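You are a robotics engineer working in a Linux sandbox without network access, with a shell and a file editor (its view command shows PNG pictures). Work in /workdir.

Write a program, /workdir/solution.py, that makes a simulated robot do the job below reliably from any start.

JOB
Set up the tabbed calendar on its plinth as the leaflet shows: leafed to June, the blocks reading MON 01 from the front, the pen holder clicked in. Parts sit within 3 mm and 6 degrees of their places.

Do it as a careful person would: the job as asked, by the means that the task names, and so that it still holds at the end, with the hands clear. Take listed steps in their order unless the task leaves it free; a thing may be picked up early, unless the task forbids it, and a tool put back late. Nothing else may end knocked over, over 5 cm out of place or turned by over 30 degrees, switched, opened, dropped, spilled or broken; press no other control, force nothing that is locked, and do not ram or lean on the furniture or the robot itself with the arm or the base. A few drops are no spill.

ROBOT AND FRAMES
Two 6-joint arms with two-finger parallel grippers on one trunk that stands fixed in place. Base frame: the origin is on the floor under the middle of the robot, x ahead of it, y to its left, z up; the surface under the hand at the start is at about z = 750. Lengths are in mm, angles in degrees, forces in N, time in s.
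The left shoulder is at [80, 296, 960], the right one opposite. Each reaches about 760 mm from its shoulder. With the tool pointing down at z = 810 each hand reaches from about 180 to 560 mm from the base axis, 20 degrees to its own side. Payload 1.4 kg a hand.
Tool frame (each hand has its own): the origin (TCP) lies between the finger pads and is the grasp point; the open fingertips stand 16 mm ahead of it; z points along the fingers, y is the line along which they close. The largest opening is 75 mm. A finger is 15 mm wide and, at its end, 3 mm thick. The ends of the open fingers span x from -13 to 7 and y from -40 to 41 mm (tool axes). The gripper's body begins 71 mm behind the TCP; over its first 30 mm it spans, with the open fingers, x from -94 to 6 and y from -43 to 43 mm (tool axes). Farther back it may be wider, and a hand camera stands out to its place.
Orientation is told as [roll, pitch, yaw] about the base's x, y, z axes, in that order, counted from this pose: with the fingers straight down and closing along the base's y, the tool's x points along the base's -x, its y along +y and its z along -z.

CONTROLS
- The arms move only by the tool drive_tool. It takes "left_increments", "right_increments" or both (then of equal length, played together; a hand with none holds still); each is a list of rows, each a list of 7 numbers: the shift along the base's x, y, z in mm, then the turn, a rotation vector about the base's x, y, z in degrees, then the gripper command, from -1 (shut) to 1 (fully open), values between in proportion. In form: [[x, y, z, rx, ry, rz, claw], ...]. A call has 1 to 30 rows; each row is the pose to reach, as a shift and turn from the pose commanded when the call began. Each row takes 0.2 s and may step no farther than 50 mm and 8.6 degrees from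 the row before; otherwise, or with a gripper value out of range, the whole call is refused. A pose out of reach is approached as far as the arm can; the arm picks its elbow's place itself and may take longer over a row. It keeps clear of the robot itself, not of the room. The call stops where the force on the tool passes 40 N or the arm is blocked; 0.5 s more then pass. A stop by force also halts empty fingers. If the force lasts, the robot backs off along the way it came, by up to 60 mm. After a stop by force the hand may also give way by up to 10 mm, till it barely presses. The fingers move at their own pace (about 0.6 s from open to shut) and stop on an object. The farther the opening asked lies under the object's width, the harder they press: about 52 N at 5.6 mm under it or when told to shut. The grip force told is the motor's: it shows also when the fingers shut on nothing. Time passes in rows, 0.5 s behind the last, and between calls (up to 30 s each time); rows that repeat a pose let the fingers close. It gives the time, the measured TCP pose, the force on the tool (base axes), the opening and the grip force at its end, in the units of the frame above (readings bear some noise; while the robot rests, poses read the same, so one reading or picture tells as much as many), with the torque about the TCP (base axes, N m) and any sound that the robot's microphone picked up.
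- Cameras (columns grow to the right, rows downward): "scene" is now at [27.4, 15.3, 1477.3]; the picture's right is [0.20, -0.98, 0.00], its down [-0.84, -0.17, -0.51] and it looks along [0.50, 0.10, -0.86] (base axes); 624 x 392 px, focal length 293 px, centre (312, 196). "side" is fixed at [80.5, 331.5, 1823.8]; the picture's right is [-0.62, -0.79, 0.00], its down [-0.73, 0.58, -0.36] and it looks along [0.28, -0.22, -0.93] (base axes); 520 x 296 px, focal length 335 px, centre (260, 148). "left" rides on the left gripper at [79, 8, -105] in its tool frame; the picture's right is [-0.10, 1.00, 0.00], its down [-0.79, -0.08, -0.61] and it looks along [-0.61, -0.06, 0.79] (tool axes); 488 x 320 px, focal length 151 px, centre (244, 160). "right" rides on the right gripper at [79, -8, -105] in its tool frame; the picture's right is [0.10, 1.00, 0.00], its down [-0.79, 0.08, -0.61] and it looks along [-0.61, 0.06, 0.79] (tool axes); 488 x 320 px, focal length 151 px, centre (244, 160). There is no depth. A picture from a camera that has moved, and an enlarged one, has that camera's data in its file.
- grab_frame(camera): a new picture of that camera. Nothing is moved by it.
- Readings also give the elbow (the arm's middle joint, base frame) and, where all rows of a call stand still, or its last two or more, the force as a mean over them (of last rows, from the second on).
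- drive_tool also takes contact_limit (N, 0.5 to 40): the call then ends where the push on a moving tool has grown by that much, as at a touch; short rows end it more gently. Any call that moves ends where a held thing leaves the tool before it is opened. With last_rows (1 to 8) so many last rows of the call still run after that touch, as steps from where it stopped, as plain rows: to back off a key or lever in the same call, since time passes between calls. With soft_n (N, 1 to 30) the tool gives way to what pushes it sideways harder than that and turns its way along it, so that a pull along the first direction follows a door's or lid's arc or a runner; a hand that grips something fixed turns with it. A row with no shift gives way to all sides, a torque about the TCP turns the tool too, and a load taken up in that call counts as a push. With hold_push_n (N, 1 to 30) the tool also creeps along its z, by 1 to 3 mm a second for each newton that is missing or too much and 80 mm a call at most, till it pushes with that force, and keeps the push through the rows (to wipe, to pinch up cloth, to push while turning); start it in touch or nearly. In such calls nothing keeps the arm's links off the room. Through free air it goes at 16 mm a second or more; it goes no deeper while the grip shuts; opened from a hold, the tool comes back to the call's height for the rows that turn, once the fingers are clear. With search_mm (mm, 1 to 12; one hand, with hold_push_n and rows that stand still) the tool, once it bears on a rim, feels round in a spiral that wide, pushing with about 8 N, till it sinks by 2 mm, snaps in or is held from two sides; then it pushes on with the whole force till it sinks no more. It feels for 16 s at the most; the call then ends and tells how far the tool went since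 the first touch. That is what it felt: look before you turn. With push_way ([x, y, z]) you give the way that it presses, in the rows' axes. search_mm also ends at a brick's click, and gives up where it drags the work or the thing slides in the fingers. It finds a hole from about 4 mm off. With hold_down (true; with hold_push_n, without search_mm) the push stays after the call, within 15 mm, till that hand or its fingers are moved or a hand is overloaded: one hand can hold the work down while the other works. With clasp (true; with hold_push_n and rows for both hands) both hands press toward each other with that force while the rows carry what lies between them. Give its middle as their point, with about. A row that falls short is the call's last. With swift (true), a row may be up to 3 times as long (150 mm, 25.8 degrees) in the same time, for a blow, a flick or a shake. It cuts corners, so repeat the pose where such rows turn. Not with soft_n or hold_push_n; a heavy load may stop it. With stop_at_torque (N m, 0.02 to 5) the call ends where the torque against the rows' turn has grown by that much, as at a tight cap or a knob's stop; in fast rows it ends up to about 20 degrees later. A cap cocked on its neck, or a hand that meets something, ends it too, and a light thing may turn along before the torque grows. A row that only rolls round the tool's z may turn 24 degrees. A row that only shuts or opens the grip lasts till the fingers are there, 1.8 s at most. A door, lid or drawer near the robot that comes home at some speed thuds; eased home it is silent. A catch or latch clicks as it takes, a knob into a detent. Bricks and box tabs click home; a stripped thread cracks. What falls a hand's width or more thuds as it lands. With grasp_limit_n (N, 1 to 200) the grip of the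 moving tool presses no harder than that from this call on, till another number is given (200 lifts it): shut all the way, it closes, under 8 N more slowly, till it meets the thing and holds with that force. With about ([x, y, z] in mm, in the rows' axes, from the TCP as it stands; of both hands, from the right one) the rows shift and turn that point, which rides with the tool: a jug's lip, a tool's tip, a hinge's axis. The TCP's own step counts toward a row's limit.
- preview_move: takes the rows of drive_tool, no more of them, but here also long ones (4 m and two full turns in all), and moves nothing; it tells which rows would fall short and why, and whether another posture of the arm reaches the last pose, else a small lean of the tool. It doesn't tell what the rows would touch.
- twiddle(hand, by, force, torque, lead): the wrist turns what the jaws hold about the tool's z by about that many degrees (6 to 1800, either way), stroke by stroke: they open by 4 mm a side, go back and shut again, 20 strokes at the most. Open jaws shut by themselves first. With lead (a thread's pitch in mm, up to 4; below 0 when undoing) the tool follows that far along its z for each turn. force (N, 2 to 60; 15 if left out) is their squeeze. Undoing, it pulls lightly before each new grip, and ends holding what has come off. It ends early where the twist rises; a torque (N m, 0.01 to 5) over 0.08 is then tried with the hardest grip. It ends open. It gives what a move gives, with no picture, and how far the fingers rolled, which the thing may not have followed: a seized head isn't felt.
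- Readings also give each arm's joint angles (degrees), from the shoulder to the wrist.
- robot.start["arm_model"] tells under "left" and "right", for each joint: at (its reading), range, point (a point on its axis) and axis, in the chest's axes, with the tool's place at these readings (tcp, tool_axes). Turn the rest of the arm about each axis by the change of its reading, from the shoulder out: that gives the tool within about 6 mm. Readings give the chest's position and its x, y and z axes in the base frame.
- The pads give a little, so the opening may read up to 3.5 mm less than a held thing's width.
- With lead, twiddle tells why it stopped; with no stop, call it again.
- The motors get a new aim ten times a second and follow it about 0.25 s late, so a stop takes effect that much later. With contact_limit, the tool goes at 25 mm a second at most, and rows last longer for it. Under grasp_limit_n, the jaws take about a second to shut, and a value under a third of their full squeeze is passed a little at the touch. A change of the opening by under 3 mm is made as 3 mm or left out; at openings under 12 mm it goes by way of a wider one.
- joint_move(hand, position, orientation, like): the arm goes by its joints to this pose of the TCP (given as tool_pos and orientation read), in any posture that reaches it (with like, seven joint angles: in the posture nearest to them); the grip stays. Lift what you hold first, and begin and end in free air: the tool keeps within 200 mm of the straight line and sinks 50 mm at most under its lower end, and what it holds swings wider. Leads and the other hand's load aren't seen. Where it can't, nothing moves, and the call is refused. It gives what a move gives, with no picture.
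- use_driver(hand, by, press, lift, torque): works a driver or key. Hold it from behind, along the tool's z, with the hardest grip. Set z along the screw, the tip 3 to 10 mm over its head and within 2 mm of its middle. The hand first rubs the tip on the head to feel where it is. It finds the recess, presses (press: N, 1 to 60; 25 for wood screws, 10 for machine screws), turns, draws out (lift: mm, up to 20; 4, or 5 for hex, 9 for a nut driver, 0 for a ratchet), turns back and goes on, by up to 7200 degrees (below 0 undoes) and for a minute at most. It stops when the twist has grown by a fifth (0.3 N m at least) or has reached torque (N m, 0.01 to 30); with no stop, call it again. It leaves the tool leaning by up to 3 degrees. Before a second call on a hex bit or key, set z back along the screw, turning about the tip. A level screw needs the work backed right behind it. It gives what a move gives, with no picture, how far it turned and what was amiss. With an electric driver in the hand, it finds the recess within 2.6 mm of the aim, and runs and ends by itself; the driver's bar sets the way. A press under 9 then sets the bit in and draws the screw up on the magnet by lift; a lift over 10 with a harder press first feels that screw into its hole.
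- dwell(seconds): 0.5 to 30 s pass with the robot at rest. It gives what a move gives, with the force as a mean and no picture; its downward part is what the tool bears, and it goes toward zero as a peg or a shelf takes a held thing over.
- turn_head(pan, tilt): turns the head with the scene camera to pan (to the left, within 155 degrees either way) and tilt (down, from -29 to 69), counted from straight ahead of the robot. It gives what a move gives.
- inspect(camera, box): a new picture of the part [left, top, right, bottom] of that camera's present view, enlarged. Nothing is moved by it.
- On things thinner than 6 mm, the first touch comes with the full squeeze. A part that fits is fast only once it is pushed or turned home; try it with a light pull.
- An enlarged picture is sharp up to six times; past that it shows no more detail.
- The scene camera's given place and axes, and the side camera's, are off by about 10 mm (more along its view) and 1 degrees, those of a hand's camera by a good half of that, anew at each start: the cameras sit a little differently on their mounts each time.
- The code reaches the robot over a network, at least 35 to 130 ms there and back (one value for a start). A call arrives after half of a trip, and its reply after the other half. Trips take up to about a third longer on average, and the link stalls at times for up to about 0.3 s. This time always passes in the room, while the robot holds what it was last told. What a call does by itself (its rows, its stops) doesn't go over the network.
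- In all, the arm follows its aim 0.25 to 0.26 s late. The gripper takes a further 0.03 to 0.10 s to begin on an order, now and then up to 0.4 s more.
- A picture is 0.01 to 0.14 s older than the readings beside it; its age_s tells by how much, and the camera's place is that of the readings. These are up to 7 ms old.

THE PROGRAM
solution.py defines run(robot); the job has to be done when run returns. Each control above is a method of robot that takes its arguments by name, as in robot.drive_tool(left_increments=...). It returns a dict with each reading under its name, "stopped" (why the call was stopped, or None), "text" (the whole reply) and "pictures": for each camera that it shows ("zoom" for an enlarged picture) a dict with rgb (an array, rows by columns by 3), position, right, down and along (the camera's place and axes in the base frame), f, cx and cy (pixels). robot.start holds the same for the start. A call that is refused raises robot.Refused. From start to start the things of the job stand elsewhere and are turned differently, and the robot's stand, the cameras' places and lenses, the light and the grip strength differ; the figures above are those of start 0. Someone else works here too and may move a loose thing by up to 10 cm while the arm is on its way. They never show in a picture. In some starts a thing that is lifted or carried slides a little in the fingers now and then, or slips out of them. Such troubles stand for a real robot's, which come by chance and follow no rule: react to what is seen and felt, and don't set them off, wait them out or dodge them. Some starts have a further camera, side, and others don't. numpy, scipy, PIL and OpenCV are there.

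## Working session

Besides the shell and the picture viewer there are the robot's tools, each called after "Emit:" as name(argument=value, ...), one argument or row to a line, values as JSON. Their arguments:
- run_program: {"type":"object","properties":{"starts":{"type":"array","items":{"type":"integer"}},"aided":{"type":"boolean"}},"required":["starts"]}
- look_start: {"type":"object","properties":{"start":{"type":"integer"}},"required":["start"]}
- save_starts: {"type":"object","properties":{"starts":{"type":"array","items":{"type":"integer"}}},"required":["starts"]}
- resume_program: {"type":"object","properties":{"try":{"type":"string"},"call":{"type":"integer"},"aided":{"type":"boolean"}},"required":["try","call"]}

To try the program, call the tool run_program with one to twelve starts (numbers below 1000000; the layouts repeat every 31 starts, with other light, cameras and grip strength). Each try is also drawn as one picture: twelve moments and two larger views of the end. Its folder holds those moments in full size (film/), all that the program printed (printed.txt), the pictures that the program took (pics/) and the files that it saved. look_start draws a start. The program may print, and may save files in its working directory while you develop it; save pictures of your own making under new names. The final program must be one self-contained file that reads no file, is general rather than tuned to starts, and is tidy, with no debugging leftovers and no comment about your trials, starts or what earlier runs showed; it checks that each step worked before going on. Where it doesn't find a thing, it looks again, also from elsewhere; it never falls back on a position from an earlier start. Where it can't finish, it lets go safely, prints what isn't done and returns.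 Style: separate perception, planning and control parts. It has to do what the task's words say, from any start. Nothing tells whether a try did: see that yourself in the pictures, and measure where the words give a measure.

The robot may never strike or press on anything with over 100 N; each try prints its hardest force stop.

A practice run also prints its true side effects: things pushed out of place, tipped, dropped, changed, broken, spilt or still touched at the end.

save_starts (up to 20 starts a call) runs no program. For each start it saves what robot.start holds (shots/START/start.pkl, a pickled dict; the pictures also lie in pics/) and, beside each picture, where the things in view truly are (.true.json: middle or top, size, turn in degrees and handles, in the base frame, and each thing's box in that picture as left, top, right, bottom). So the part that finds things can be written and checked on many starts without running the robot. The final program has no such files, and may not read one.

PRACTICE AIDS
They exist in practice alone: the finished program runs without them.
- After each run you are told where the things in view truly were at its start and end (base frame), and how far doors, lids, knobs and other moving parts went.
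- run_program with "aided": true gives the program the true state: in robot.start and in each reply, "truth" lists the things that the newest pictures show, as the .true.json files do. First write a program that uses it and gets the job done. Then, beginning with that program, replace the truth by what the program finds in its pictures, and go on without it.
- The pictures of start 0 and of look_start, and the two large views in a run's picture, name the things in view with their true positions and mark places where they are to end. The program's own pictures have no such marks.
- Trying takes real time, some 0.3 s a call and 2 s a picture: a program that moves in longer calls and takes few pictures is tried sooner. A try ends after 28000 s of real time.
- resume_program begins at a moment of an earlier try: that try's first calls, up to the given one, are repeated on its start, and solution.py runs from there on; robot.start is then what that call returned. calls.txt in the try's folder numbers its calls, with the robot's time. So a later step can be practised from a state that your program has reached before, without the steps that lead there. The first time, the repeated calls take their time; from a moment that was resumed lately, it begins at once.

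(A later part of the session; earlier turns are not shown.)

Emit:
run_program(
  starts=[2,12,15,5],
  aided=true,
)

```text
start 2: the program ran to its end; ended at 46 s after 41 calls; force stops 0; side effects: none; picture: runs/047_start2/film.png
truly, at the start (base frame, mm): calendar plinth middle [470.0, -62.0, 764.0], turned 98.0 degrees; date cube middle [318.0, -32.0, 770.0], turned -13.0 degrees; tabbed calendar middle [426.0, 247.0, 794.0], turned -90.0 degrees; weekday block middle [365.0, -364.0, 770.0], turned -82.0 degrees; date cube middle [289.0, -281.0, 770.0], turned 43.0 degrees; desk pen middle [534.0, -383.0, 827.0], turned -90.0 degrees; pen holder middle [535.0, -325.0, 807.0], turned -90.0 degrees; desk pad middle [433.0, -53.0, 752.0], turned -90.0 degrees; back board middle [415.0, 246.0, 792.0], turned to -0.0 degrees (shut 0.0, open 28.0); tabbed january leaf middle [435.0, 245.0, 798.0], turned to -0.0 degrees (shut 0.0, open 329.0); tabbed march leaf middle [435.0, 245.0, 798.0], turned to -0.0 degrees (shut 0.0, open 329.0); tabbed may leaf middle [436.0, 245.0, 797.0], turned to -0.0 degrees (shut 0.0, open 329.0); tabbed july leaf middle [436.0, 245.0, 797.0], turned to -0.0 degrees (shut 0.0, open 329.0); tabbed september leaf middle [436.0, 245.0, 796.0], turned to -0.0 degrees (shut 0.0, open 329.0); tabbed november leaf middle [437.0, 245.0, 796.0], turned to -0.0 degrees (shut 0.0, open 329.0); tabbed february leaf middle [435.0, 249.0, 798.0], turned to -0.0 degrees (shut 0.0, open 329.0)
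truly, at the end (base frame, mm): calendar plinth middle [470.0, -62.0, 764.0], turned 98.0 degrees; date cube middle [318.0, -32.0, 770.0], turned -13.0 degrees; tabbed calendar middle [426.0, 247.0, 794.0], turned -90.0 degrees; weekday block middle [365.0, -364.0, 770.0], turned -82.0 degrees; date cube middle [289.0, -281.0, 770.0], turned 43.0 degrees; desk pen middle [534.0, -383.0, 827.0], turned -90.0 degrees; pen holder middle [535.0, -325.0, 807.0], turned -90.0 degrees; back board middle [415.0, 246.0, 792.0], turned to -0.0 degrees (shut 0.0, open 28.0); tabbed february leaf middle [435.0, 249.0, 798.0], turned to -0.0 degrees (shut 0.0, open 329.0); tabbed april leaf middle [435.0, 249.0, 798.0], turned to -0.0 degrees (shut 0.0, open 329.0); tabbed june leaf middle [436.0, 249.0, 797.0], turned to -0.0 degrees (shut 0.0, open 329.0); tabbed august leaf middle [436.0, 249.0, 797.0], turned to -0.0 degrees (shut 0.0, open 329.0); tabbed october leaf middle [436.0, 249.0, 796.0], turned to -0.0 degrees (shut 0.0, open 329.0); tabbed december leaf middle [437.0, 249.0, 796.0], turned to -0.0 degrees (shut 0.0, open 329.0); tabbed january leaf middle [435.0, 245.0, 798.0], turned to -0.0 degrees (shut 0.0, open 329.0); tabbed march leaf middle [435.0, 245.0, 798.0], turned to -0.0 degrees (shut 0.0, open 329.0)
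truly, parts that move: back board turns from 0 (shut) to 28 (open) degrees: -0 at the start, -0 to -0 on the way, -0 at the end; tabbed january leaf turns from 0 (shut) to 329 (open) degrees: -0 at the start, -0 to -0 on the way, -0 at the end; tabbed march leaf turns from 0 (shut) to 329 (open) degrees: -0 at the start, -0 to -0 on the way, -0 at the end; tabbed may leaf turns from 0 (shut) to 329 (open) degrees: -0 at the start, -0 to -0 on the way, -0 at the end; tabbed july leaf turns from 0 (shut) to 329 (open) degrees: -0 at the start, -0 to -0 on the way, -0 at the end; tabbed september leaf turns from 0 (shut) to 329 (open) degrees: -0 at the start, -0 to -0 on the way, -0 at the end; tabbed november leaf turns from 0 (shut) to 329 (open) degrees: -0 at the start, -0 to -0 on the way, -0 at the end; tabbed february leaf turns from 0 (shut) to 329 (open) degrees: -0 at the start, -0 to -0 on the way, -0 at the end
Trouble: the plinth is nowhere to be seen.
Trouble: the plinth is nowhere to be seen.
Trouble: the plinth is nowhere to be seen.
Not done: finding the things; standing the calendar in the grooves; leafing to June; centring the calendar; seating the weekday block; seating the white cube; seating the red cube; seating the pen holder; seating the desk pen.

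start 12: the program ran to its end; ended at 653 s after 543 calls; force stops 1, the hardest at 43 N; side effects: none; picture: runs/047_start12/film.png
truly, at the start (base frame, mm): calendar plinth middle [409.0, 61.0, 764.0], turned 80.0 degrees; date cube middle [542.0, -315.0, 769.0], turned 128.0 degrees; tabbed calendar middle [377.0, 339.0, 794.0], turned -91.0 degrees; weekday block middle [306.0, -270.0, 770.0], turned -83.0 degrees; date cube middle [252.0, -299.0, 770.0], turned -155.0 degrees; desk pen middle [475.0, -292.0, 827.0], turned -90.0 degrees; pen holder middle [476.0, -234.0, 807.0], turned -91.0 degrees; desk pad middle [379.0, 39.0, 752.0], turned -91.0 degrees; tabbed january leaf middle [386.0, 337.0, 798.0], turned to -0.0 degrees (shut 0.0, open 329.0); tabbed march leaf middle [386.0, 337.0, 798.0], turned to -0.0 degrees (shut 0.0, open 329.0); tabbed may leaf middle [386.0, 337.0, 797.0], turned to -0.0 degrees (shut 0.0, open 329.0); back board middle [366.0, 339.0, 792.0], turned to -0.0 degrees (shut 0.0, open 28.0); tabbed july leaf middle [387.0, 337.0, 797.0], turned to -0.0 degrees (shut 0.0, open 329.0); tabbed september leaf middle [387.0, 337.0, 796.0], turned to -0.0 degrees (shut 0.0, open 329.0); tabbed november leaf middle [387.0, 337.0, 796.0], turned to -0.0 degrees (shut 0.0, open 329.0); drilled block middle [476.0, -262.0, 772.0], turned -91.0 degrees
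truly, at the end (base frame, mm): calendar plinth middle [404.0, 4.0, 764.0], turned -90.0 degrees; date cube middle [341.0, 27.0, 782.0], turned -90.0 degrees; tabbed calendar middle [416.0, 22.0, 855.0], turned -90.0 degrees; weekday block middle [342.0, 83.0, 782.0], turned -90.0 degrees; date cube middle [343.0, -15.0, 782.0], turned -90.0 degrees; desk pen middle [350.0, -133.0, 847.0], turned 46.0 degrees; pen holder middle [350.0, -132.0, 792.0], turned -3.0 degrees; memo block middle [388.0, 339.0, 773.0], turned -97.0 degrees; pen middle [390.0, -610.0, 755.0], turned -10.0 degrees; pen middle [350.0, -655.0, 755.0], turned 5.0 degrees; highlighter middle [370.0, -705.0, 759.0], turned -4.0 degrees; drilled block middle [475.0, -263.0, 772.0], turned -90.0 degrees; sticky notes middle [540.0, -680.0, 755.0], turned -78.0 degrees; pad of post slips middle [320.0, -850.0, 754.0], turned -86.0 degrees
truly, parts that move: tabbed january leaf turns from 0 (shut) to 329 (open) degrees: -0 at the start, -0 to 329.4 on the way, 329.2 at the end; tabbed march leaf turns from 0 (shut) to 329 (open) degrees: -0 at the start, -0 to 329.4 on the way, 329.2 at the end; tabbed may leaf turns from 0 (shut) to 329 (open) degrees: -0 at the start, -0 to 329.2 on the way, 329.2 at the end; back board turns from 0 (shut) to 28 (open) degrees: -0 at the start, -0 to 28 on the way, 28 at the end; tabbed july leaf turns from 0 (shut) to 329 (open) degrees: -0 at the start, -0 to -0 on the way, -0 at the end; tabbed september leaf turns from 0 (shut) to 329 (open) degrees: -0 at the start, -0 to -0 on the way, -0 at the end; tabbed november leaf turns from 0 (shut) to 329 (open) degrees: -0 at the start, -0 to -0 on the way, -0 at the end; tabbed february leaf turns from 0 (shut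) to 329 (open) degrees: -0 at the start, -0 to 329.4 on the way, 329.2 at the end
The calendar is set up.

start 15: the program ran to its end; ended at 517 s after 438 calls; force stops 0; side effects: none; picture: runs/047_start15/film.png
truly, at the start (base frame, mm): calendar plinth middle [443.0, -32.0, 764.0], turned -108.0 degrees; date cube middle [348.0, -393.0, 770.0], turned 172.0 degrees; tabbed calendar middle [426.0, 301.0, 794.0], turned -90.0 degrees; weekday block middle [363.0, -309.0, 770.0], turned -82.0 degrees; date cube middle [447.0, -275.0, 770.0], turned 163.0 degrees; desk pen middle [532.0, -328.0, 827.0], turned -90.0 degrees; pen holder middle [533.0, -270.0, 807.0], turned -90.0 degrees; desk pad middle [432.0, 2.0, 752.0], turned -90.0 degrees; back board middle [415.0, 301.0, 792.0], turned to -0.0 degrees (shut 0.0, open 28.0); tabbed january leaf middle [435.0, 300.0, 798.0], turned to -0.0 degrees (shut 0.0, open 329.0); tabbed march leaf middle [435.0, 300.0, 798.0], turned to -0.0 degrees (shut 0.0, open 329.0); tabbed may leaf middle [436.0, 300.0, 797.0], turned to -0.0 degrees (shut 0.0, open 329.0); tabbed july leaf middle [436.0, 300.0, 797.0], turned to -0.0 degrees (shut 0.0, open 329.0); tabbed september leaf middle [436.0, 300.0, 796.0], turned to -0.0 degrees (shut 0.0, open 329.0); tabbed november leaf middle [437.0, 300.0, 796.0], turned to -0.0 degrees (shut 0.0, open 329.0); tabbed february leaf middle [435.0, 303.0, 798.0], turned to -0.0 degrees (shut 0.0, open 329.0)
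truly, at the end (base frame, mm): calendar plinth middle [458.0, -36.0, 764.0], turned -90.0 degrees; date cube middle [395.0, -13.0, 782.0], turned -90.0 degrees; tabbed calendar middle [470.0, -16.0, 855.0], turned -90.0 degrees; weekday block middle [395.0, 44.0, 782.0], turned -90.0 degrees; date cube middle [396.0, -54.0, 782.0], turned -90.0 degrees; desk pen middle [407.0, -169.0, 846.0], turned 1.0 degrees; pen holder middle [406.0, -171.0, 791.0], turned 92.0 degrees; pen middle [440.0, -660.0, 755.0], turned -10.0 degrees; memo block middle [455.0, 302.0, 773.0], turned -90.0 degrees; pen middle [400.0, -705.0, 755.0], turned 5.0 degrees; highlighter middle [420.0, -755.0, 759.0], turned -4.0 degrees; drilled block middle [528.0, -299.0, 772.0], turned -88.0 degrees
truly, parts that move: back board turns from 0 (shut) to 28 (open) degrees: -0 at the start, -0 to 28 on the way, 28 at the end; tabbed january leaf turns from 0 (shut) to 329 (open) degrees: -0 at the start, -0 to 329.8 on the way, 329.2 at the end; tabbed march leaf turns from 0 (shut) to 329 (open) degrees: -0 at the start, -0 to 329.4 on the way, 329.2 at the end; tabbed may leaf turns from 0 (shut) to 329 (open) degrees: -0 at the start, -0 to 329.2 on the way, 329.2 at the end; tabbed july leaf turns from 0 (shut) to 329 (open) degrees: -0 at the start, -0 to -0 on the way, -0 at the end; tabbed september leaf turns from 0 (shut) to 329 (open) degrees: -0 at the start, -0 to -0 on the way, -0 at the end; tabbed november leaf turns from 0 (shut) to 329 (open) degrees: -0 at the start, -0 to -0 on the way, -0 at the end; tabbed february leaf turns from 0 (shut) to 329 (open) degrees: -0 at the start, -0 to 329.8 on the way, 329.2 at the end
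The calendar is set up.

start 5: the program ran to its end; ended at 488 s after 389 calls; force stops 0; side effects: none; picture: runs/047_start5/film.png
truly, at the start (base frame, mm): calendar plinth middle [462.0, 94.0, 764.0], turned -90.0 degrees; date cube middle [609.0, -228.0, 768.0], turned 103.0 degrees; tabbed calendar middle [431.0, 432.0, 794.0], turned -90.0 degrees; weekday block middle [363.0, -178.0, 770.0], turned -82.0 degrees; date cube middle [390.0, -264.0, 770.0], turned -168.0 degrees; desk pen middle [532.0, -199.0, 827.0], turned -90.0 degrees; pen holder middle [533.0, -141.0, 807.0], turned -90.0 degrees; desk pad middle [435.0, 132.0, 752.0], turned -90.0 degrees; pen middle [400.0, -555.0, 755.0], turned 5.0 degrees; pen middle [440.0, -510.0, 755.0], turned -10.0 degrees; back board middle [420.0, 432.0, 792.0], turned to -0.0 degrees (shut 0.0, open 28.0); tabbed january leaf middle [440.0, 430.0, 798.0], turned to -0.0 degrees (shut 0.0, open 329.0); tabbed march leaf middle [441.0, 430.0, 798.0], turned to -0.0 degrees (shut 0.0, open 329.0); tabbed may leaf middle [441.0, 430.0, 797.0], turned to -0.0 degrees (shut 0.0, open 329.0); tabbed july leaf middle [441.0, 430.0, 797.0], turned to -0.0 degrees (shut 0.0, open 329.0); tabbed september leaf middle [442.0, 430.0, 796.0], turned to -0.0 degrees (shut 0.0, open 329.0)
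truly, at the end (base frame, mm): calendar plinth middle [462.0, 94.0, 764.0], turned -90.0 degrees; date cube middle [400.0, 117.0, 782.0], turned -90.0 degrees; tabbed calendar middle [474.0, 112.0, 855.0], turned -91.0 degrees; weekday block middle [400.0, 174.0, 782.0], turned -90.0 degrees; date cube middle [400.0, 75.0, 782.0], turned -90.0 degrees; desk pen middle [407.0, -41.0, 846.0], turned -46.0 degrees; pen holder middle [409.0, -40.0, 791.0], turned -82.0 degrees; memo block middle [459.0, 431.0, 773.0], turned -91.0 degrees; pen middle [400.0, -555.0, 755.0], turned 5.0 degrees; pen middle [440.0, -510.0, 755.0], turned -10.0 degrees; highlighter middle [420.0, -605.0, 759.0], turned -4.0 degrees; pad of post slips middle [370.0, -750.0, 754.0], turned -86.0 degrees; sticky notes middle [590.0, -580.0, 755.0], turned -78.0 degrees; tabbed june leaf middle [474.0, 114.0, 865.0], turned to -0.0 degrees (shut 0.0, open 329.0); tabbed august leaf middle [474.0, 114.0, 865.0], turned to -0.0 degrees (shut 0.0, open 329.0); tabbed october leaf middle [475.0, 114.0, 865.0], turned to -0.0 degrees (shut 0.0, open 329.0)
truly, parts that move: back board turns from 0 (shut) to 28 (open) degrees: -0 at the start, -0 to 28 on the way, 28 at the end; tabbed january leaf turns from 0 (shut) to 329 (open) degrees: -0 at the start, -0 to 329.8 on the way, 329.2 at the end; tabbed march leaf turns from 0 (shut) to 329 (open) degrees: -0 at the start, -0 to 329.5 on the way, 329.2 at the end; tabbed may leaf turns from 0 (shut) to 329 (open) degrees: -0 at the start, -0 to 329.2 on the way, 329.2 at the end; tabbed july leaf turns from 0 (shut) to 329 (open) degrees: -0 at the start, -0 to -0 on the way, -0 at the end; tabbed september leaf turns from 0 (shut) to 329 (open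) degrees: -0 at the start, -0 to -0 on the way, -0 at the end; tabbed february leaf turns from 0 (shut) to 329 (open) degrees: -0 at the start, -0 to 329.8 on the way, 329.2 at the end; tabbed april leaf turns from 0 (shut) to 329 (open) degrees: -0 at the start, -0 to 329.5 on the way, 329.2 at the end
The calendar is set up.
```

```bash
cd /workdir; ls runs | tail -4; for r in $(ls runs | tail -4); do ./sm $r; done
```

```text
047_start12
047_start15
047_start2
047_start5
== 047_start12
plinth_faces_front False call 52 t 60.3 
turn_plinth None call 89 t 109.6 
plinth_faces_front False call 91 t 113.7 
turn_plinth None call 125 t 147.7 
stand_calendar None call 188 t 229.0 
calendar_stands True [-0.4 3.8 0. ] m0 call 192 t 237.1 cale[-0.4 4.7 -0.8] 0/76
shows_june True [-4.3 -0.6 0. ] m5 call 254 t 338.9 cale[-4.4 -0.3 -0.8] -1/76
calendar_is_centred False [-4.3 -0.6 0. ] m5 call 255 t 338.9 cale[-4.4 -0.3 -0.8] -1/76
nudge_calendar None call 265 t 352.1 
calendar_is_centred False [-3.1 -0.6 0. ] m5 call 266 t 352.1 cale[-2.4 -0.3 -0.8] 0/76
nudge_calendar None call 279 t 367.6 
calendar_is_centred False [-2.1 -0.6 0. ] m5 call 280 t 367.6 cale[-1.4 -0.3 -0.8] 0/76
nudge_calendar None call 289 t 380.4 
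calendar_is_centred True [-0.6 -0.6 0. ] m5 call 290 t 380.4 cale[-0.4 -0.3 -0.8] 0/76
hover weekday right true-believed [1.5 1. -0.1] tilt 8 9 toolz [-0.2 0.1 -1. ] grip [-0.1 -0.2 3.6 0.1 2.1 -0.2] call 314
is_seated_weekday True [0.3 -0.4 -0.1 -2.3 -3. -1.1] call 327
hover white right true-believed [1.8 1.3 0.1] tilt 12 12 toolz [-0.1 0.6 -0.8] grip [-0.4 -2.1 2.1 0.4 -0.1 0. ] call 383
 HALT right right hand out of reach, approached as far as the arm can row 2 (row 2: the arm would meet the robot's body; short by 8.0 mm and 1.0 degrees) [57.8 26.7 119.6
 HALT right right hand out of reach, approached as far as the arm can row 3 (row 3: the arm would meet the robot's body; short by 8.0 mm and 4.0 degrees) [57.2 29.4 113.5
 HALT right right hand out of reach, approached as far as the arm can row 1 (row 1: the arm would meet the robot's body; short by 11.0 mm and 1.0 degrees) [57.2 30.1 112.
 HALT right right hand out of reach, approached as far as the arm can row 1 (row 1: the arm can't take that pose from this posture; short by 0.0 mm and 4.0 degrees) [57.3
is_seated_white True [-0.7 -0.8 -0. -0.2 0.2 0.1] call 396
hover red right true-believed [1.8 0.1 1.4] tilt 10 12 toolz [0.1 0.2 -1. ] grip [-0.4 -0.1 0.9 -0. 0.7 -0.1] call 424
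 HALT right right hand out of reach, approached as far as the arm can row 1 (row 1: the arm can't take that pose from this posture; short by 0.0 mm and 3.0 degrees) [50.6
is_seated_red True [1.1 0.4 -0. -2.9 0.2 0. ] call 437
hover holder right true-believed [2.1 0.9 -3.6] tilt 15 14 toolz [-0.2 0.2 -1. ] grip [0.6 0.1 -1.7 -0.1 0.5 -0. ] call 468
 HALT right stopped in row 2 (right hand): the force on the tool passed its limit at 43 N (the readings are from after the stop); the commanded pose is now the measured o
is_seated_holder True [0.7 0.7 0.5 2.3 2. -0. ] call 485
hover pen right true-believed [3.7 -2.9 -0.2] tilt 1 0 toolz [-0.3 0.1 -1. ] grip [-0.4 0. -0.6 0. -0.3 0. ] call 519
is_seated_pen True [2.2 0.1 0.2 0.1 0.4 -0. ] call 529
shows_june True [-0.6 -0.6 0. ] m5 call 530 t 650.6 cube[-0.3 -0.6 -0.3] 0/0 cale[-0.4 0.7 -0.8] 0/76 bloc[0.6 0.4 -0.3] 0/0 cube[0.7 1.4 -0.3] 0/0 pen[2.9 -0.6 1. ] 136/
calendar_is_centred True [-0.6 -0.7 0. ] m5 call 531 t 650.6 cube[-0.3 -0.6 -0.3] 0/0 cale[-0.4 0.7 -0.8] 0/76 bloc[0.6 0.4 -0.3] 0/0 cube[0.7 1.4 -0.3] 0/0 pen[2.9 -0.6 
is_seated_weekday True [0.4 -0.5 -0.1 -2.4 -3.3 -1.3] call 533
is_seated_white True [-0.6 -0.9 -0. -0.3 0.2 0.1] call 535
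is_seated_red True [1.1 0.3 -0.1 -3.1 0.3 0.1] call 537
is_seated_holder True [0.1 -0.5 -0.2 1.1 2.9 -0. ] call 540
is_seated_pen True [2.2 0. 0.1 0.1 0.4 -0. ] call 543
END cube[-0.3 -0.6 -0.3] 0/0 cale[-0.4 0.7 -0.8] 0/76 bloc[0.6 0.4 -0.3] 0/0 cube[0.7 1.4 -0.3] 0/0 pen[2.9 -0.6 1. ] 136/0 hold[1.9 -0.6 1. ] 87/3
== 047_start15
plinth_faces_front False call 51 t 58.5 
turn_plinth None call 84 t 90.2 
stand_calendar None call 156 t 179.9 
calendar_stands True [1.4 1.4 0. ] m0 call 160 t 188.2 cale[1.6 2.7 -0.8] 0/77
shows_june True [-1.9 -0.6 0. ] m5 call 219 t 288.1 cale[-2.4 0.7 -0.8] 0/76
calendar_is_centred True [-1.9 -0.6 0. ] m5 call 220 t 288.1 cale[-2.4 0.7 -0.8] 0/76
hover weekday right true-believed [0.2 -2.5 -0.1] tilt 9 9 toolz [0.1 0.6 -0.8] grip [-0.2 0.3 -0.3 0.4 0.1 -0. ] call 243
is_seated_weekday True [-0.2 -0.7 0. -2.7 -2. -1.1] call 256
hover white right true-believed [-0.2 1.9 -2. ] tilt 11 12 toolz [-0.2 0.1 -1. ] grip [1. -0.5 1. -0.1 2.5 -0. ] call 278
is_seated_white True [-0.2 -0.8 -0. 0.2 0.3 0.2] call 291
hover red right true-believed [-1.2 -0.5 -1.7] tilt 13 11 toolz [-0.1 0.1 -1. ] grip [-0.5 -0.3 -0.1 -0.1 -0.7 -0.1] call 319
is_seated_red True [-0.4 -0.9 0. -3. -0.1 -0.4] call 332
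hover holder right true-believed [-1.3 0.1 0.3] tilt 15 15 toolz [-0.1 0.2 -1. ] grip [-0.2 0.1 -0.3 -0.1 0. -0. ] call 362
is_seated_holder True [0.7 0.9 0.7 1. -0.4 -0. ] call 379
hover pen right true-believed [1.7 0.7 -0.9] tilt 0 0 toolz [-0.3 0.1 -1. ] grip [0.2 0.2 0.8 -0.1 0.2 0. ] call 404
is_seated_pen True [1.4 0.9 0.3 -0.9 -1.8 0. ] call 414
shows_june True [-1.9 -0.6 0. ] m5 call 415 t 497.9 cube[-0.3 -0.6 -0.3] 0/0 cale[-2.4 0.7 -0.8] 0/76 bloc[-0.4 -0.6 -0.3] 0/0 cube[-0.3 0.4 -0.3] 0/0 pen[-1.1 2.4 0. ] 9
calendar_is_centred False [-2. -0.6 0. ] m5 call 416 t 497.9 cube[-0.3 -0.6 -0.3] 0/0 cale[-2.4 0.7 -0.8] 0/76 bloc[-0.4 -0.6 -0.3] 0/0 cube[-0.3 0.4 -0.3] 0/0 pen[-1.1 2
nudge_calendar None call 425 t 512.7 
calendar_is_centred True [-1.8 -0.5 0. ] m5 call 426 t 512.7 cube[-0.3 -0.6 -0.3] 0/0 cale[-2.4 0.7 -0.8] 0/76 bloc[-0.4 -0.6 -0.3] 0/0 cube[-0.3 0.4 -0.3] 0/0 pen[-1.1 2
is_seated_weekday True [-0.2 -0.7 0.1 -2.7 -2.1 -1.1] call 428
is_seated_white True [-0.2 -0.8 -0. 0.3 0.4 0.1] call 430
is_seated_red True [-0.5 -1. 0.1 -3. 0.3 -0.3] call 432
is_seated_holder True [-0.1 -0.4 -0.2 0.1 0. -0. ] call 435
is_seated_pen True [1.4 0.9 0.3 -0.9 -1.8 0. ] call 438
END cube[-0.3 -0.6 -0.3] 0/0 cale[-2.4 0.7 -0.8] 0/76 bloc[-0.4 -0.6 -0.3] 0/0 cube[-0.3 0.4 -0.3] 0/0 pen[-1.1 2.4 0. ] 91/2 hold[0.9 1.4 0. ] -178/0
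== 047_start2
TROUBLE get_ready the plinth is nowhere to be seen call 14 t 5.5 [75.0, 75.0]
TROUBLE get_ready the plinth is nowhere to be seen call 27 t 20.3 [75.0, 75.0]
TROUBLE get_ready the plinth is nowhere to be seen call 40 t 33.9 [75.0, 75.0]
== 047_start5
stand_calendar None call 101 t 128.7 
calendar_stands True [2.2 2.1 0. ] m0 call 105 t 137.2 cale[2.6 3.7 -0.8] -1/76
shows_june True [-0.7 -0.4 0. ] m5 call 164 t 240.9 cale[-0.4 0.7 -0.8] -1/76
calendar_is_centred True [-0.7 -0.3 0. ] m5 call 165 t 240.9 cale[-0.4 0.7 -0.8] -1/76
hover weekday right true-believed [-2.6 0.3 -1.3] tilt 9 9 toolz [-0.4 0.1 -0.9] grip [-2.9 -0.3 -5.2 0. -0. 0.1] call 186
is_seated_weekday True [0. -0.8 -0.1 -2.8 -2.5 -1.1] call 199
hover white right true-believed [-0.3 -0.5 1. ] tilt 13 12 toolz [-0.4 0.1 -0.9] grip [1.8 0.1 0.2 -0.2 2.2 -0.1] call 248
is_seated_white True [-0. -0.8 0.1 -0.2 0.3 -0. ] call 261
hover red right true-believed [-0.5 -0.4 0.4] tilt 10 11 toolz [-0.1 0.1 -1. ] grip [1.1 -0.2 0.5 -0. 1.1 -0. ] call 285
is_seated_red True [0.8 -0.4 -0. -2.9 -0.6 0.3] call 298
hover holder right true-believed [0. 1.4 -1.3] tilt 15 15 toolz [-0.2 0.2 -1. ] grip [0. -0. 0.5 0. 0.4 0. ] call 326
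is_seated_holder True [0.3 0.9 0.5 1. 0.1 -0. ] call 345
hover pen right true-believed [1.6 -0.3 -2.4] tilt 1 0 toolz [-0.3 0.1 -1. ] grip [-0.5 0. -2.8 0.1 -0.6 0. ] call 365
is_seated_pen True [-0.2 0.3 0.1 0.9 1.7 -0. ] call 375
shows_june True [-0.8 -0.4 0. ] m5 call 376 t 483.3 cube[-0.3 0.4 -0.3] 0/0 cale[-0.4 0.7 -0.8] -1/76 bloc[-0.4 0.4 -0.3] 0/0 cube[0.7 0.4 -0.3] 0/0 pen[0.9 -1.6 0. ] 44/
calendar_is_centred True [-0.8 -0.4 0. ] m5 call 377 t 483.3 cube[-0.3 0.4 -0.3] 0/0 cale[-0.4 0.7 -0.8] -1/76 bloc[-0.4 0.4 -0.3] 0/0 cube[0.7 0.4 -0.3] 0/0 pen[0.9 -1.6
is_seated_weekday True [-0.1 -0.8 -0.2 -2.9 -3. -1.4] call 379
is_seated_white True [-0.1 -1. 0.2 -0.2 0.4 0.1] call 381
is_seated_red True [0.8 -0.4 -0. -3. -0.7 0.3] call 383
is_seated_holder True [-0.4 -0.3 -0.1 -0.3 0.9 0. ] call 386
is_seated_pen True [0. 1.6 0.3 2.2 1.5 -0. ] call 389
END cube[-0.3 0.4 -0.3] 0/0 cale[-0.4 0.7 -0.8] -1/76 bloc[-0.4 0.4 -0.3] 0/0 cube[0.7 0.4 -0.3] 0/0 pen[0.9 -1.6 0. ] 44/3 hold[-0.1 0.4 0. ] 8/0
```

```bash
cd /workdir && ls && wc -l src/* && cat runs/047_start2/log.txt | head -50 && ls runs/047_start2
```

```text
build.py
dbg
dev
final.py
mont.py
pics
py
rs
runs
shots
show
sm
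solution.py
src
start0
tr
      0 src/__pycache__
    294 src/arms.py
    107 src/cell.py
    108 src/eyes.py
    120 src/geometry.py
      6 src/header.txt
    445 src/job.py
    248 src/parts.py
    355 src/plans.py
    186 src/room.py
    211 src/survey.py
    401 src/vision.py
   2481 totalwc: src/__pycache__: Is a directory
```

```bash
cd /workdir; ls runs/047_start2; cat runs/047_start2/log.txt | head -50
```

```text
calls.txt
dbg_001_find_pad.png
dbg_002_find_pad.png
dbg_003_find_pad.png
dbg_004_find_pad.png
dbg_005_find_pad.png
dbg_006_sight_large_plinth.png
dbg_007_sight_large_plinth.png
dbg_008_sight_large_plinth.png
dbg_009_sight_large_plinth.png
dbg_010_sight_large_plinth.png
dbg_011_sight_large_plinth.png
dbg_012_sight_large_plinth.png
dbg_013_sight_large_plinth.png
dbg_014_trouble_head.png
dbg_015_find_pad.png
dbg_016_find_pad.png
dbg_017_find_pad.png
dbg_018_find_pad.png
dbg_019_find_pad.png
dbg_020_sight_large_plinth.png
dbg_021_sight_large_plinth.png
dbg_022_sight_large_plinth.png
dbg_023_sight_large_plinth.png
dbg_024_sight_large_plinth.png
dbg_025_sight_large_plinth.png
dbg_026_sight_large_plinth.png
dbg_027_sight_large_plinth.png
dbg_028_trouble_head.png
dbg_029_find_pad.png
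dbg_030_find_pad.png
dbg_031_find_pad.png
dbg_032_find_pad.png
dbg_033_find_pad.png
dbg_034_sight_large_plinth.png
dbg_035_sight_large_plinth.png
dbg_036_sight_large_plinth.png
dbg_037_sight_large_plinth.png
dbg_038_sight_large_plinth.png
dbg_039_sight_large_plinth.png
dbg_040_sight_large_plinth.png
dbg_041_sight_large_plinth.png
dbg_042_trouble_head.png
film
film.png
joints.txt
log.txt
pics
printed.txt
solution.py
state_15.pkl
state_2.pkl
state_28.pkl
state_41.pkl
trace.txt
view_001.pkl
view_002.pkl
view_003.pkl
view_004.pkl
view_005.pkl
view_006.pkl
view_007.pkl
view_008.pkl
view_009.pkl
view_010.pkl
view_011.pkl
view_012.pkl
view_013.pkl
view_014.pkl
view_015.pkl
view_016.pkl
view_017.pkl
view_018.pkl
view_019.pkl
view_020.pkl
view_021.pkl
view_022.pkl
view_023.pkl
view_024.pkl
view_025.pkl
view_026.pkl
view_027.pkl
view_028.pkl
view_029.pkl
view_030.pkl
view_031.pkl
view_032.pkl
view_033.pkl
view_034.pkl
view_035.pkl
view_036.pkl
view_037.pkl
view_038.pkl
view_039.pkl
view_040.pkl
view_041.pkl
view_042.pkl
## is_ready False  call 2 t 4.3 
 [1] find_pad 0.44 55 [22.9 -3.5 -9.9 -0.8  1.1  3.8] sp [0.6 3.4 1.2]
 [2] find_pad 0.42 54 [11.4  4.1 23.9  2.2 -1.5 -6.2] sp [1.6 3.6 3.3]
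 [3] find_pad 0.29 37 [ 35.3  24.1 -15.4  -0.    0.4   4.4] sp [0.7 2.1 1.2]
 [4] find_pad 0.53 68 [ 3.7 -2.6 17.3 -0.3 -1.8  0.9] sp [0.9 1.  1.9]
 [5] find_pad 0.53 67 [ 0.6  0.2 -0.4 -0.  -0.2 -0. ] sp [0.5 0.7 1.1]
 [6] sight_large_plinth 0.23 60 [ 5.8 -1.2  0.1  0.  -0.  -0.5] sp [0.2 0.1 0.3]
 [7] sight_large_plinth 0.26 68 [ 1.4 -2.6  0.   0.  -0.  -0.8] sp [0.2 0.2 0.3]
 [8] sight_large_plinth 0.09 25 [-1.   2.1 -0.   0.  -0.   0. ] sp [0.2 0.3 0.3]
 [9] sight_large_plinth 0.16 45 [ 3.   7.4  0.   0.  -0.   1.8] sp [0.2 0.3 0.3]
 [10] sight_large_plinth 0.12 32 [ 0.9 -0.6  0.   0.  -0.   0.3] sp [0.2 0.4 0.3]
 [11] sight_large_plinth 0.13 34 [ 0.9  1.7  0.  -0.  -0.   0.8] sp [0.2 0.3 0.3]
 [12] sight_large_plinth 0.08 23 [-4.8 -2.1 -0.   0.  -0.  -1.2] sp [0.4 0.2 0.3]
 [13] sight_large_plinth 0.07 19 [-2.1 -1.  -0.   0.   0.   2.9] sp [0.4 0.2 0.3]
## TROUBLE get_ready the plinth is nowhere to be seen call 14 t 5.5 [75.0, 75.0]
## is_ready False  call 15 t 5.5 
 [15] find_pad 0.43 55 [ 22.8  -0.6 -10.4  -0.8   1.3   3.7] sp [0.5 2.7 1.1]
 [16] find_pad 0.48 61 [ 30.8 -14.   -3.5   3.1  -2.3  -5.6] sp [0.7 1.5 1. ]
 [17] find_pad 0.44 55 [ 22.9   9.7 -10.2  -0.8   1.1   6.7] sp [0.5 2.7 1.1]
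 [18] find_pad 0.54 69 [ 3.8  0.4 17.1 -0.4 -1.9  0.9] sp [0.9 1.  1.9]
 [19] find_pad 0.53 68 [ 0.6 -0.1 -0.3  0.  -0.1  0. ] sp [0.5 0.6 1. ]
 [20] sight_large_plinth 0.17 44 [-4.7  0.9 -0.1 -0.   0.  -0.4] sp [0.2 0.3 0.3]
 [21] sight_large_plinth 0.26 69 [ 1.4  1.9  0.   0.  -0.  -0.7] sp [0.2 0.2 0.3]
 [22] sight_large_plinth 0.09 25 [-1.2  1.7 -0.  -0.  -0.   0.3] sp [0.2 0.3 0.3]
 [23] sight_large_plinth 0.16 46 [ 3.1  7.   0.   0.  -0.   1.9] sp [0.2 0.3 0.3]
 [24] sight_large_plinth 0.12 32 [ 0.8 -1.1  0.   0.  -0.   0.3] sp [0.2 0.4 0.3]
 [25] sight_large_plinth 0.14 37 [ 0.9  0.8  0.  -0.  -0.   0.9] sp [0.2 0.3 0.3]
 [26] sight_large_plinth 0.08 18 [ 1.2  1.3  0.  -0.   0.  -0.3] sp [0.5 0.2 0.3]
 [27] sight_large_plinth 0.05 10 [ 0.2 -0.2  0.  -0.   0.   0.6] sp [0.4 0.3 0.3]
## TROUBLE get_ready the plinth is nowhere to be seen call 27 t 20.3 [75.0, 75.0]
## is_ready False  call 28 t 20.3 
 [29] find_pad 0.44 55 [ 22.9  -0.9 -10.   -0.7   1.    3.8] sp [0.5 2.6 1.1]
 [30] find_pad 0.43 54 [ 22.9   9.7 -10.2  -0.8   1.1   6.7] sp [0.5 2.6 1.1]
 [31] find_pad 0.5 63 [ 30.7 -13.6  -3.4   3.   -2.3  -5.6] sp [0.7 1.5 1. ]
 [32] find_pad 0.53 68 [ 3.6  0.4 17.5 -0.4 -1.8  0.9] sp [0.9 0.9 1.8]
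 [33] find_pad 0.53 67 [ 0.8 -0.1 -0.7  0.  -0.2  0. ] sp [0.5 0.6 1. ]
 [34] sight_large_plinth 0.23 60 [ 5.7 -1.4  0.1  0.  -0.  -0.4] sp [0.2 0.1 0.3]
 [35] sight_large_plinth 0.26 70 [ 1.2  2.1  0.   0.  -0.  -0.8] sp [0.2 0.2 0.3]
 [36] sight_large_plinth 0.08 21 [ 2.5 -0.6  0.  -0.   0.   0.5] sp [0.2 0.7 0.3]
 [37] sight_large_plinth 0.16 44 [ 2.9  7.1  0.   0.  -0.   1.9] sp [0.2 0.3 0.3]
 [38] sight_large_plinth 0.12 32 [ 0.7 -0.8 -0.   0.   0.   0.3] sp [0.2 0.4 0.3]
 [39] sight_large_plinth 0.13 35 [ 0.6  1.1  0.  -0.  -0.   0.8] sp [0.2 0.4 0.3]
 [40] sight_large_plinth 0.03 6 [ 0.4  1.1  0.  -0.  -0.  -0.4] sp [0.8 0.6 0.3]
 [41] sight_large_plinth 0.06 15 [ 1.9  1.3  0.   0.  -0.  -0.8] sp [0.4 0.4 0.3]
## TROUBLE get_ready the plinth is nowhere to be seen call 40 t 33.9 [75.0, 75.0]
## is_ready False  call 41 t 33.9 
```

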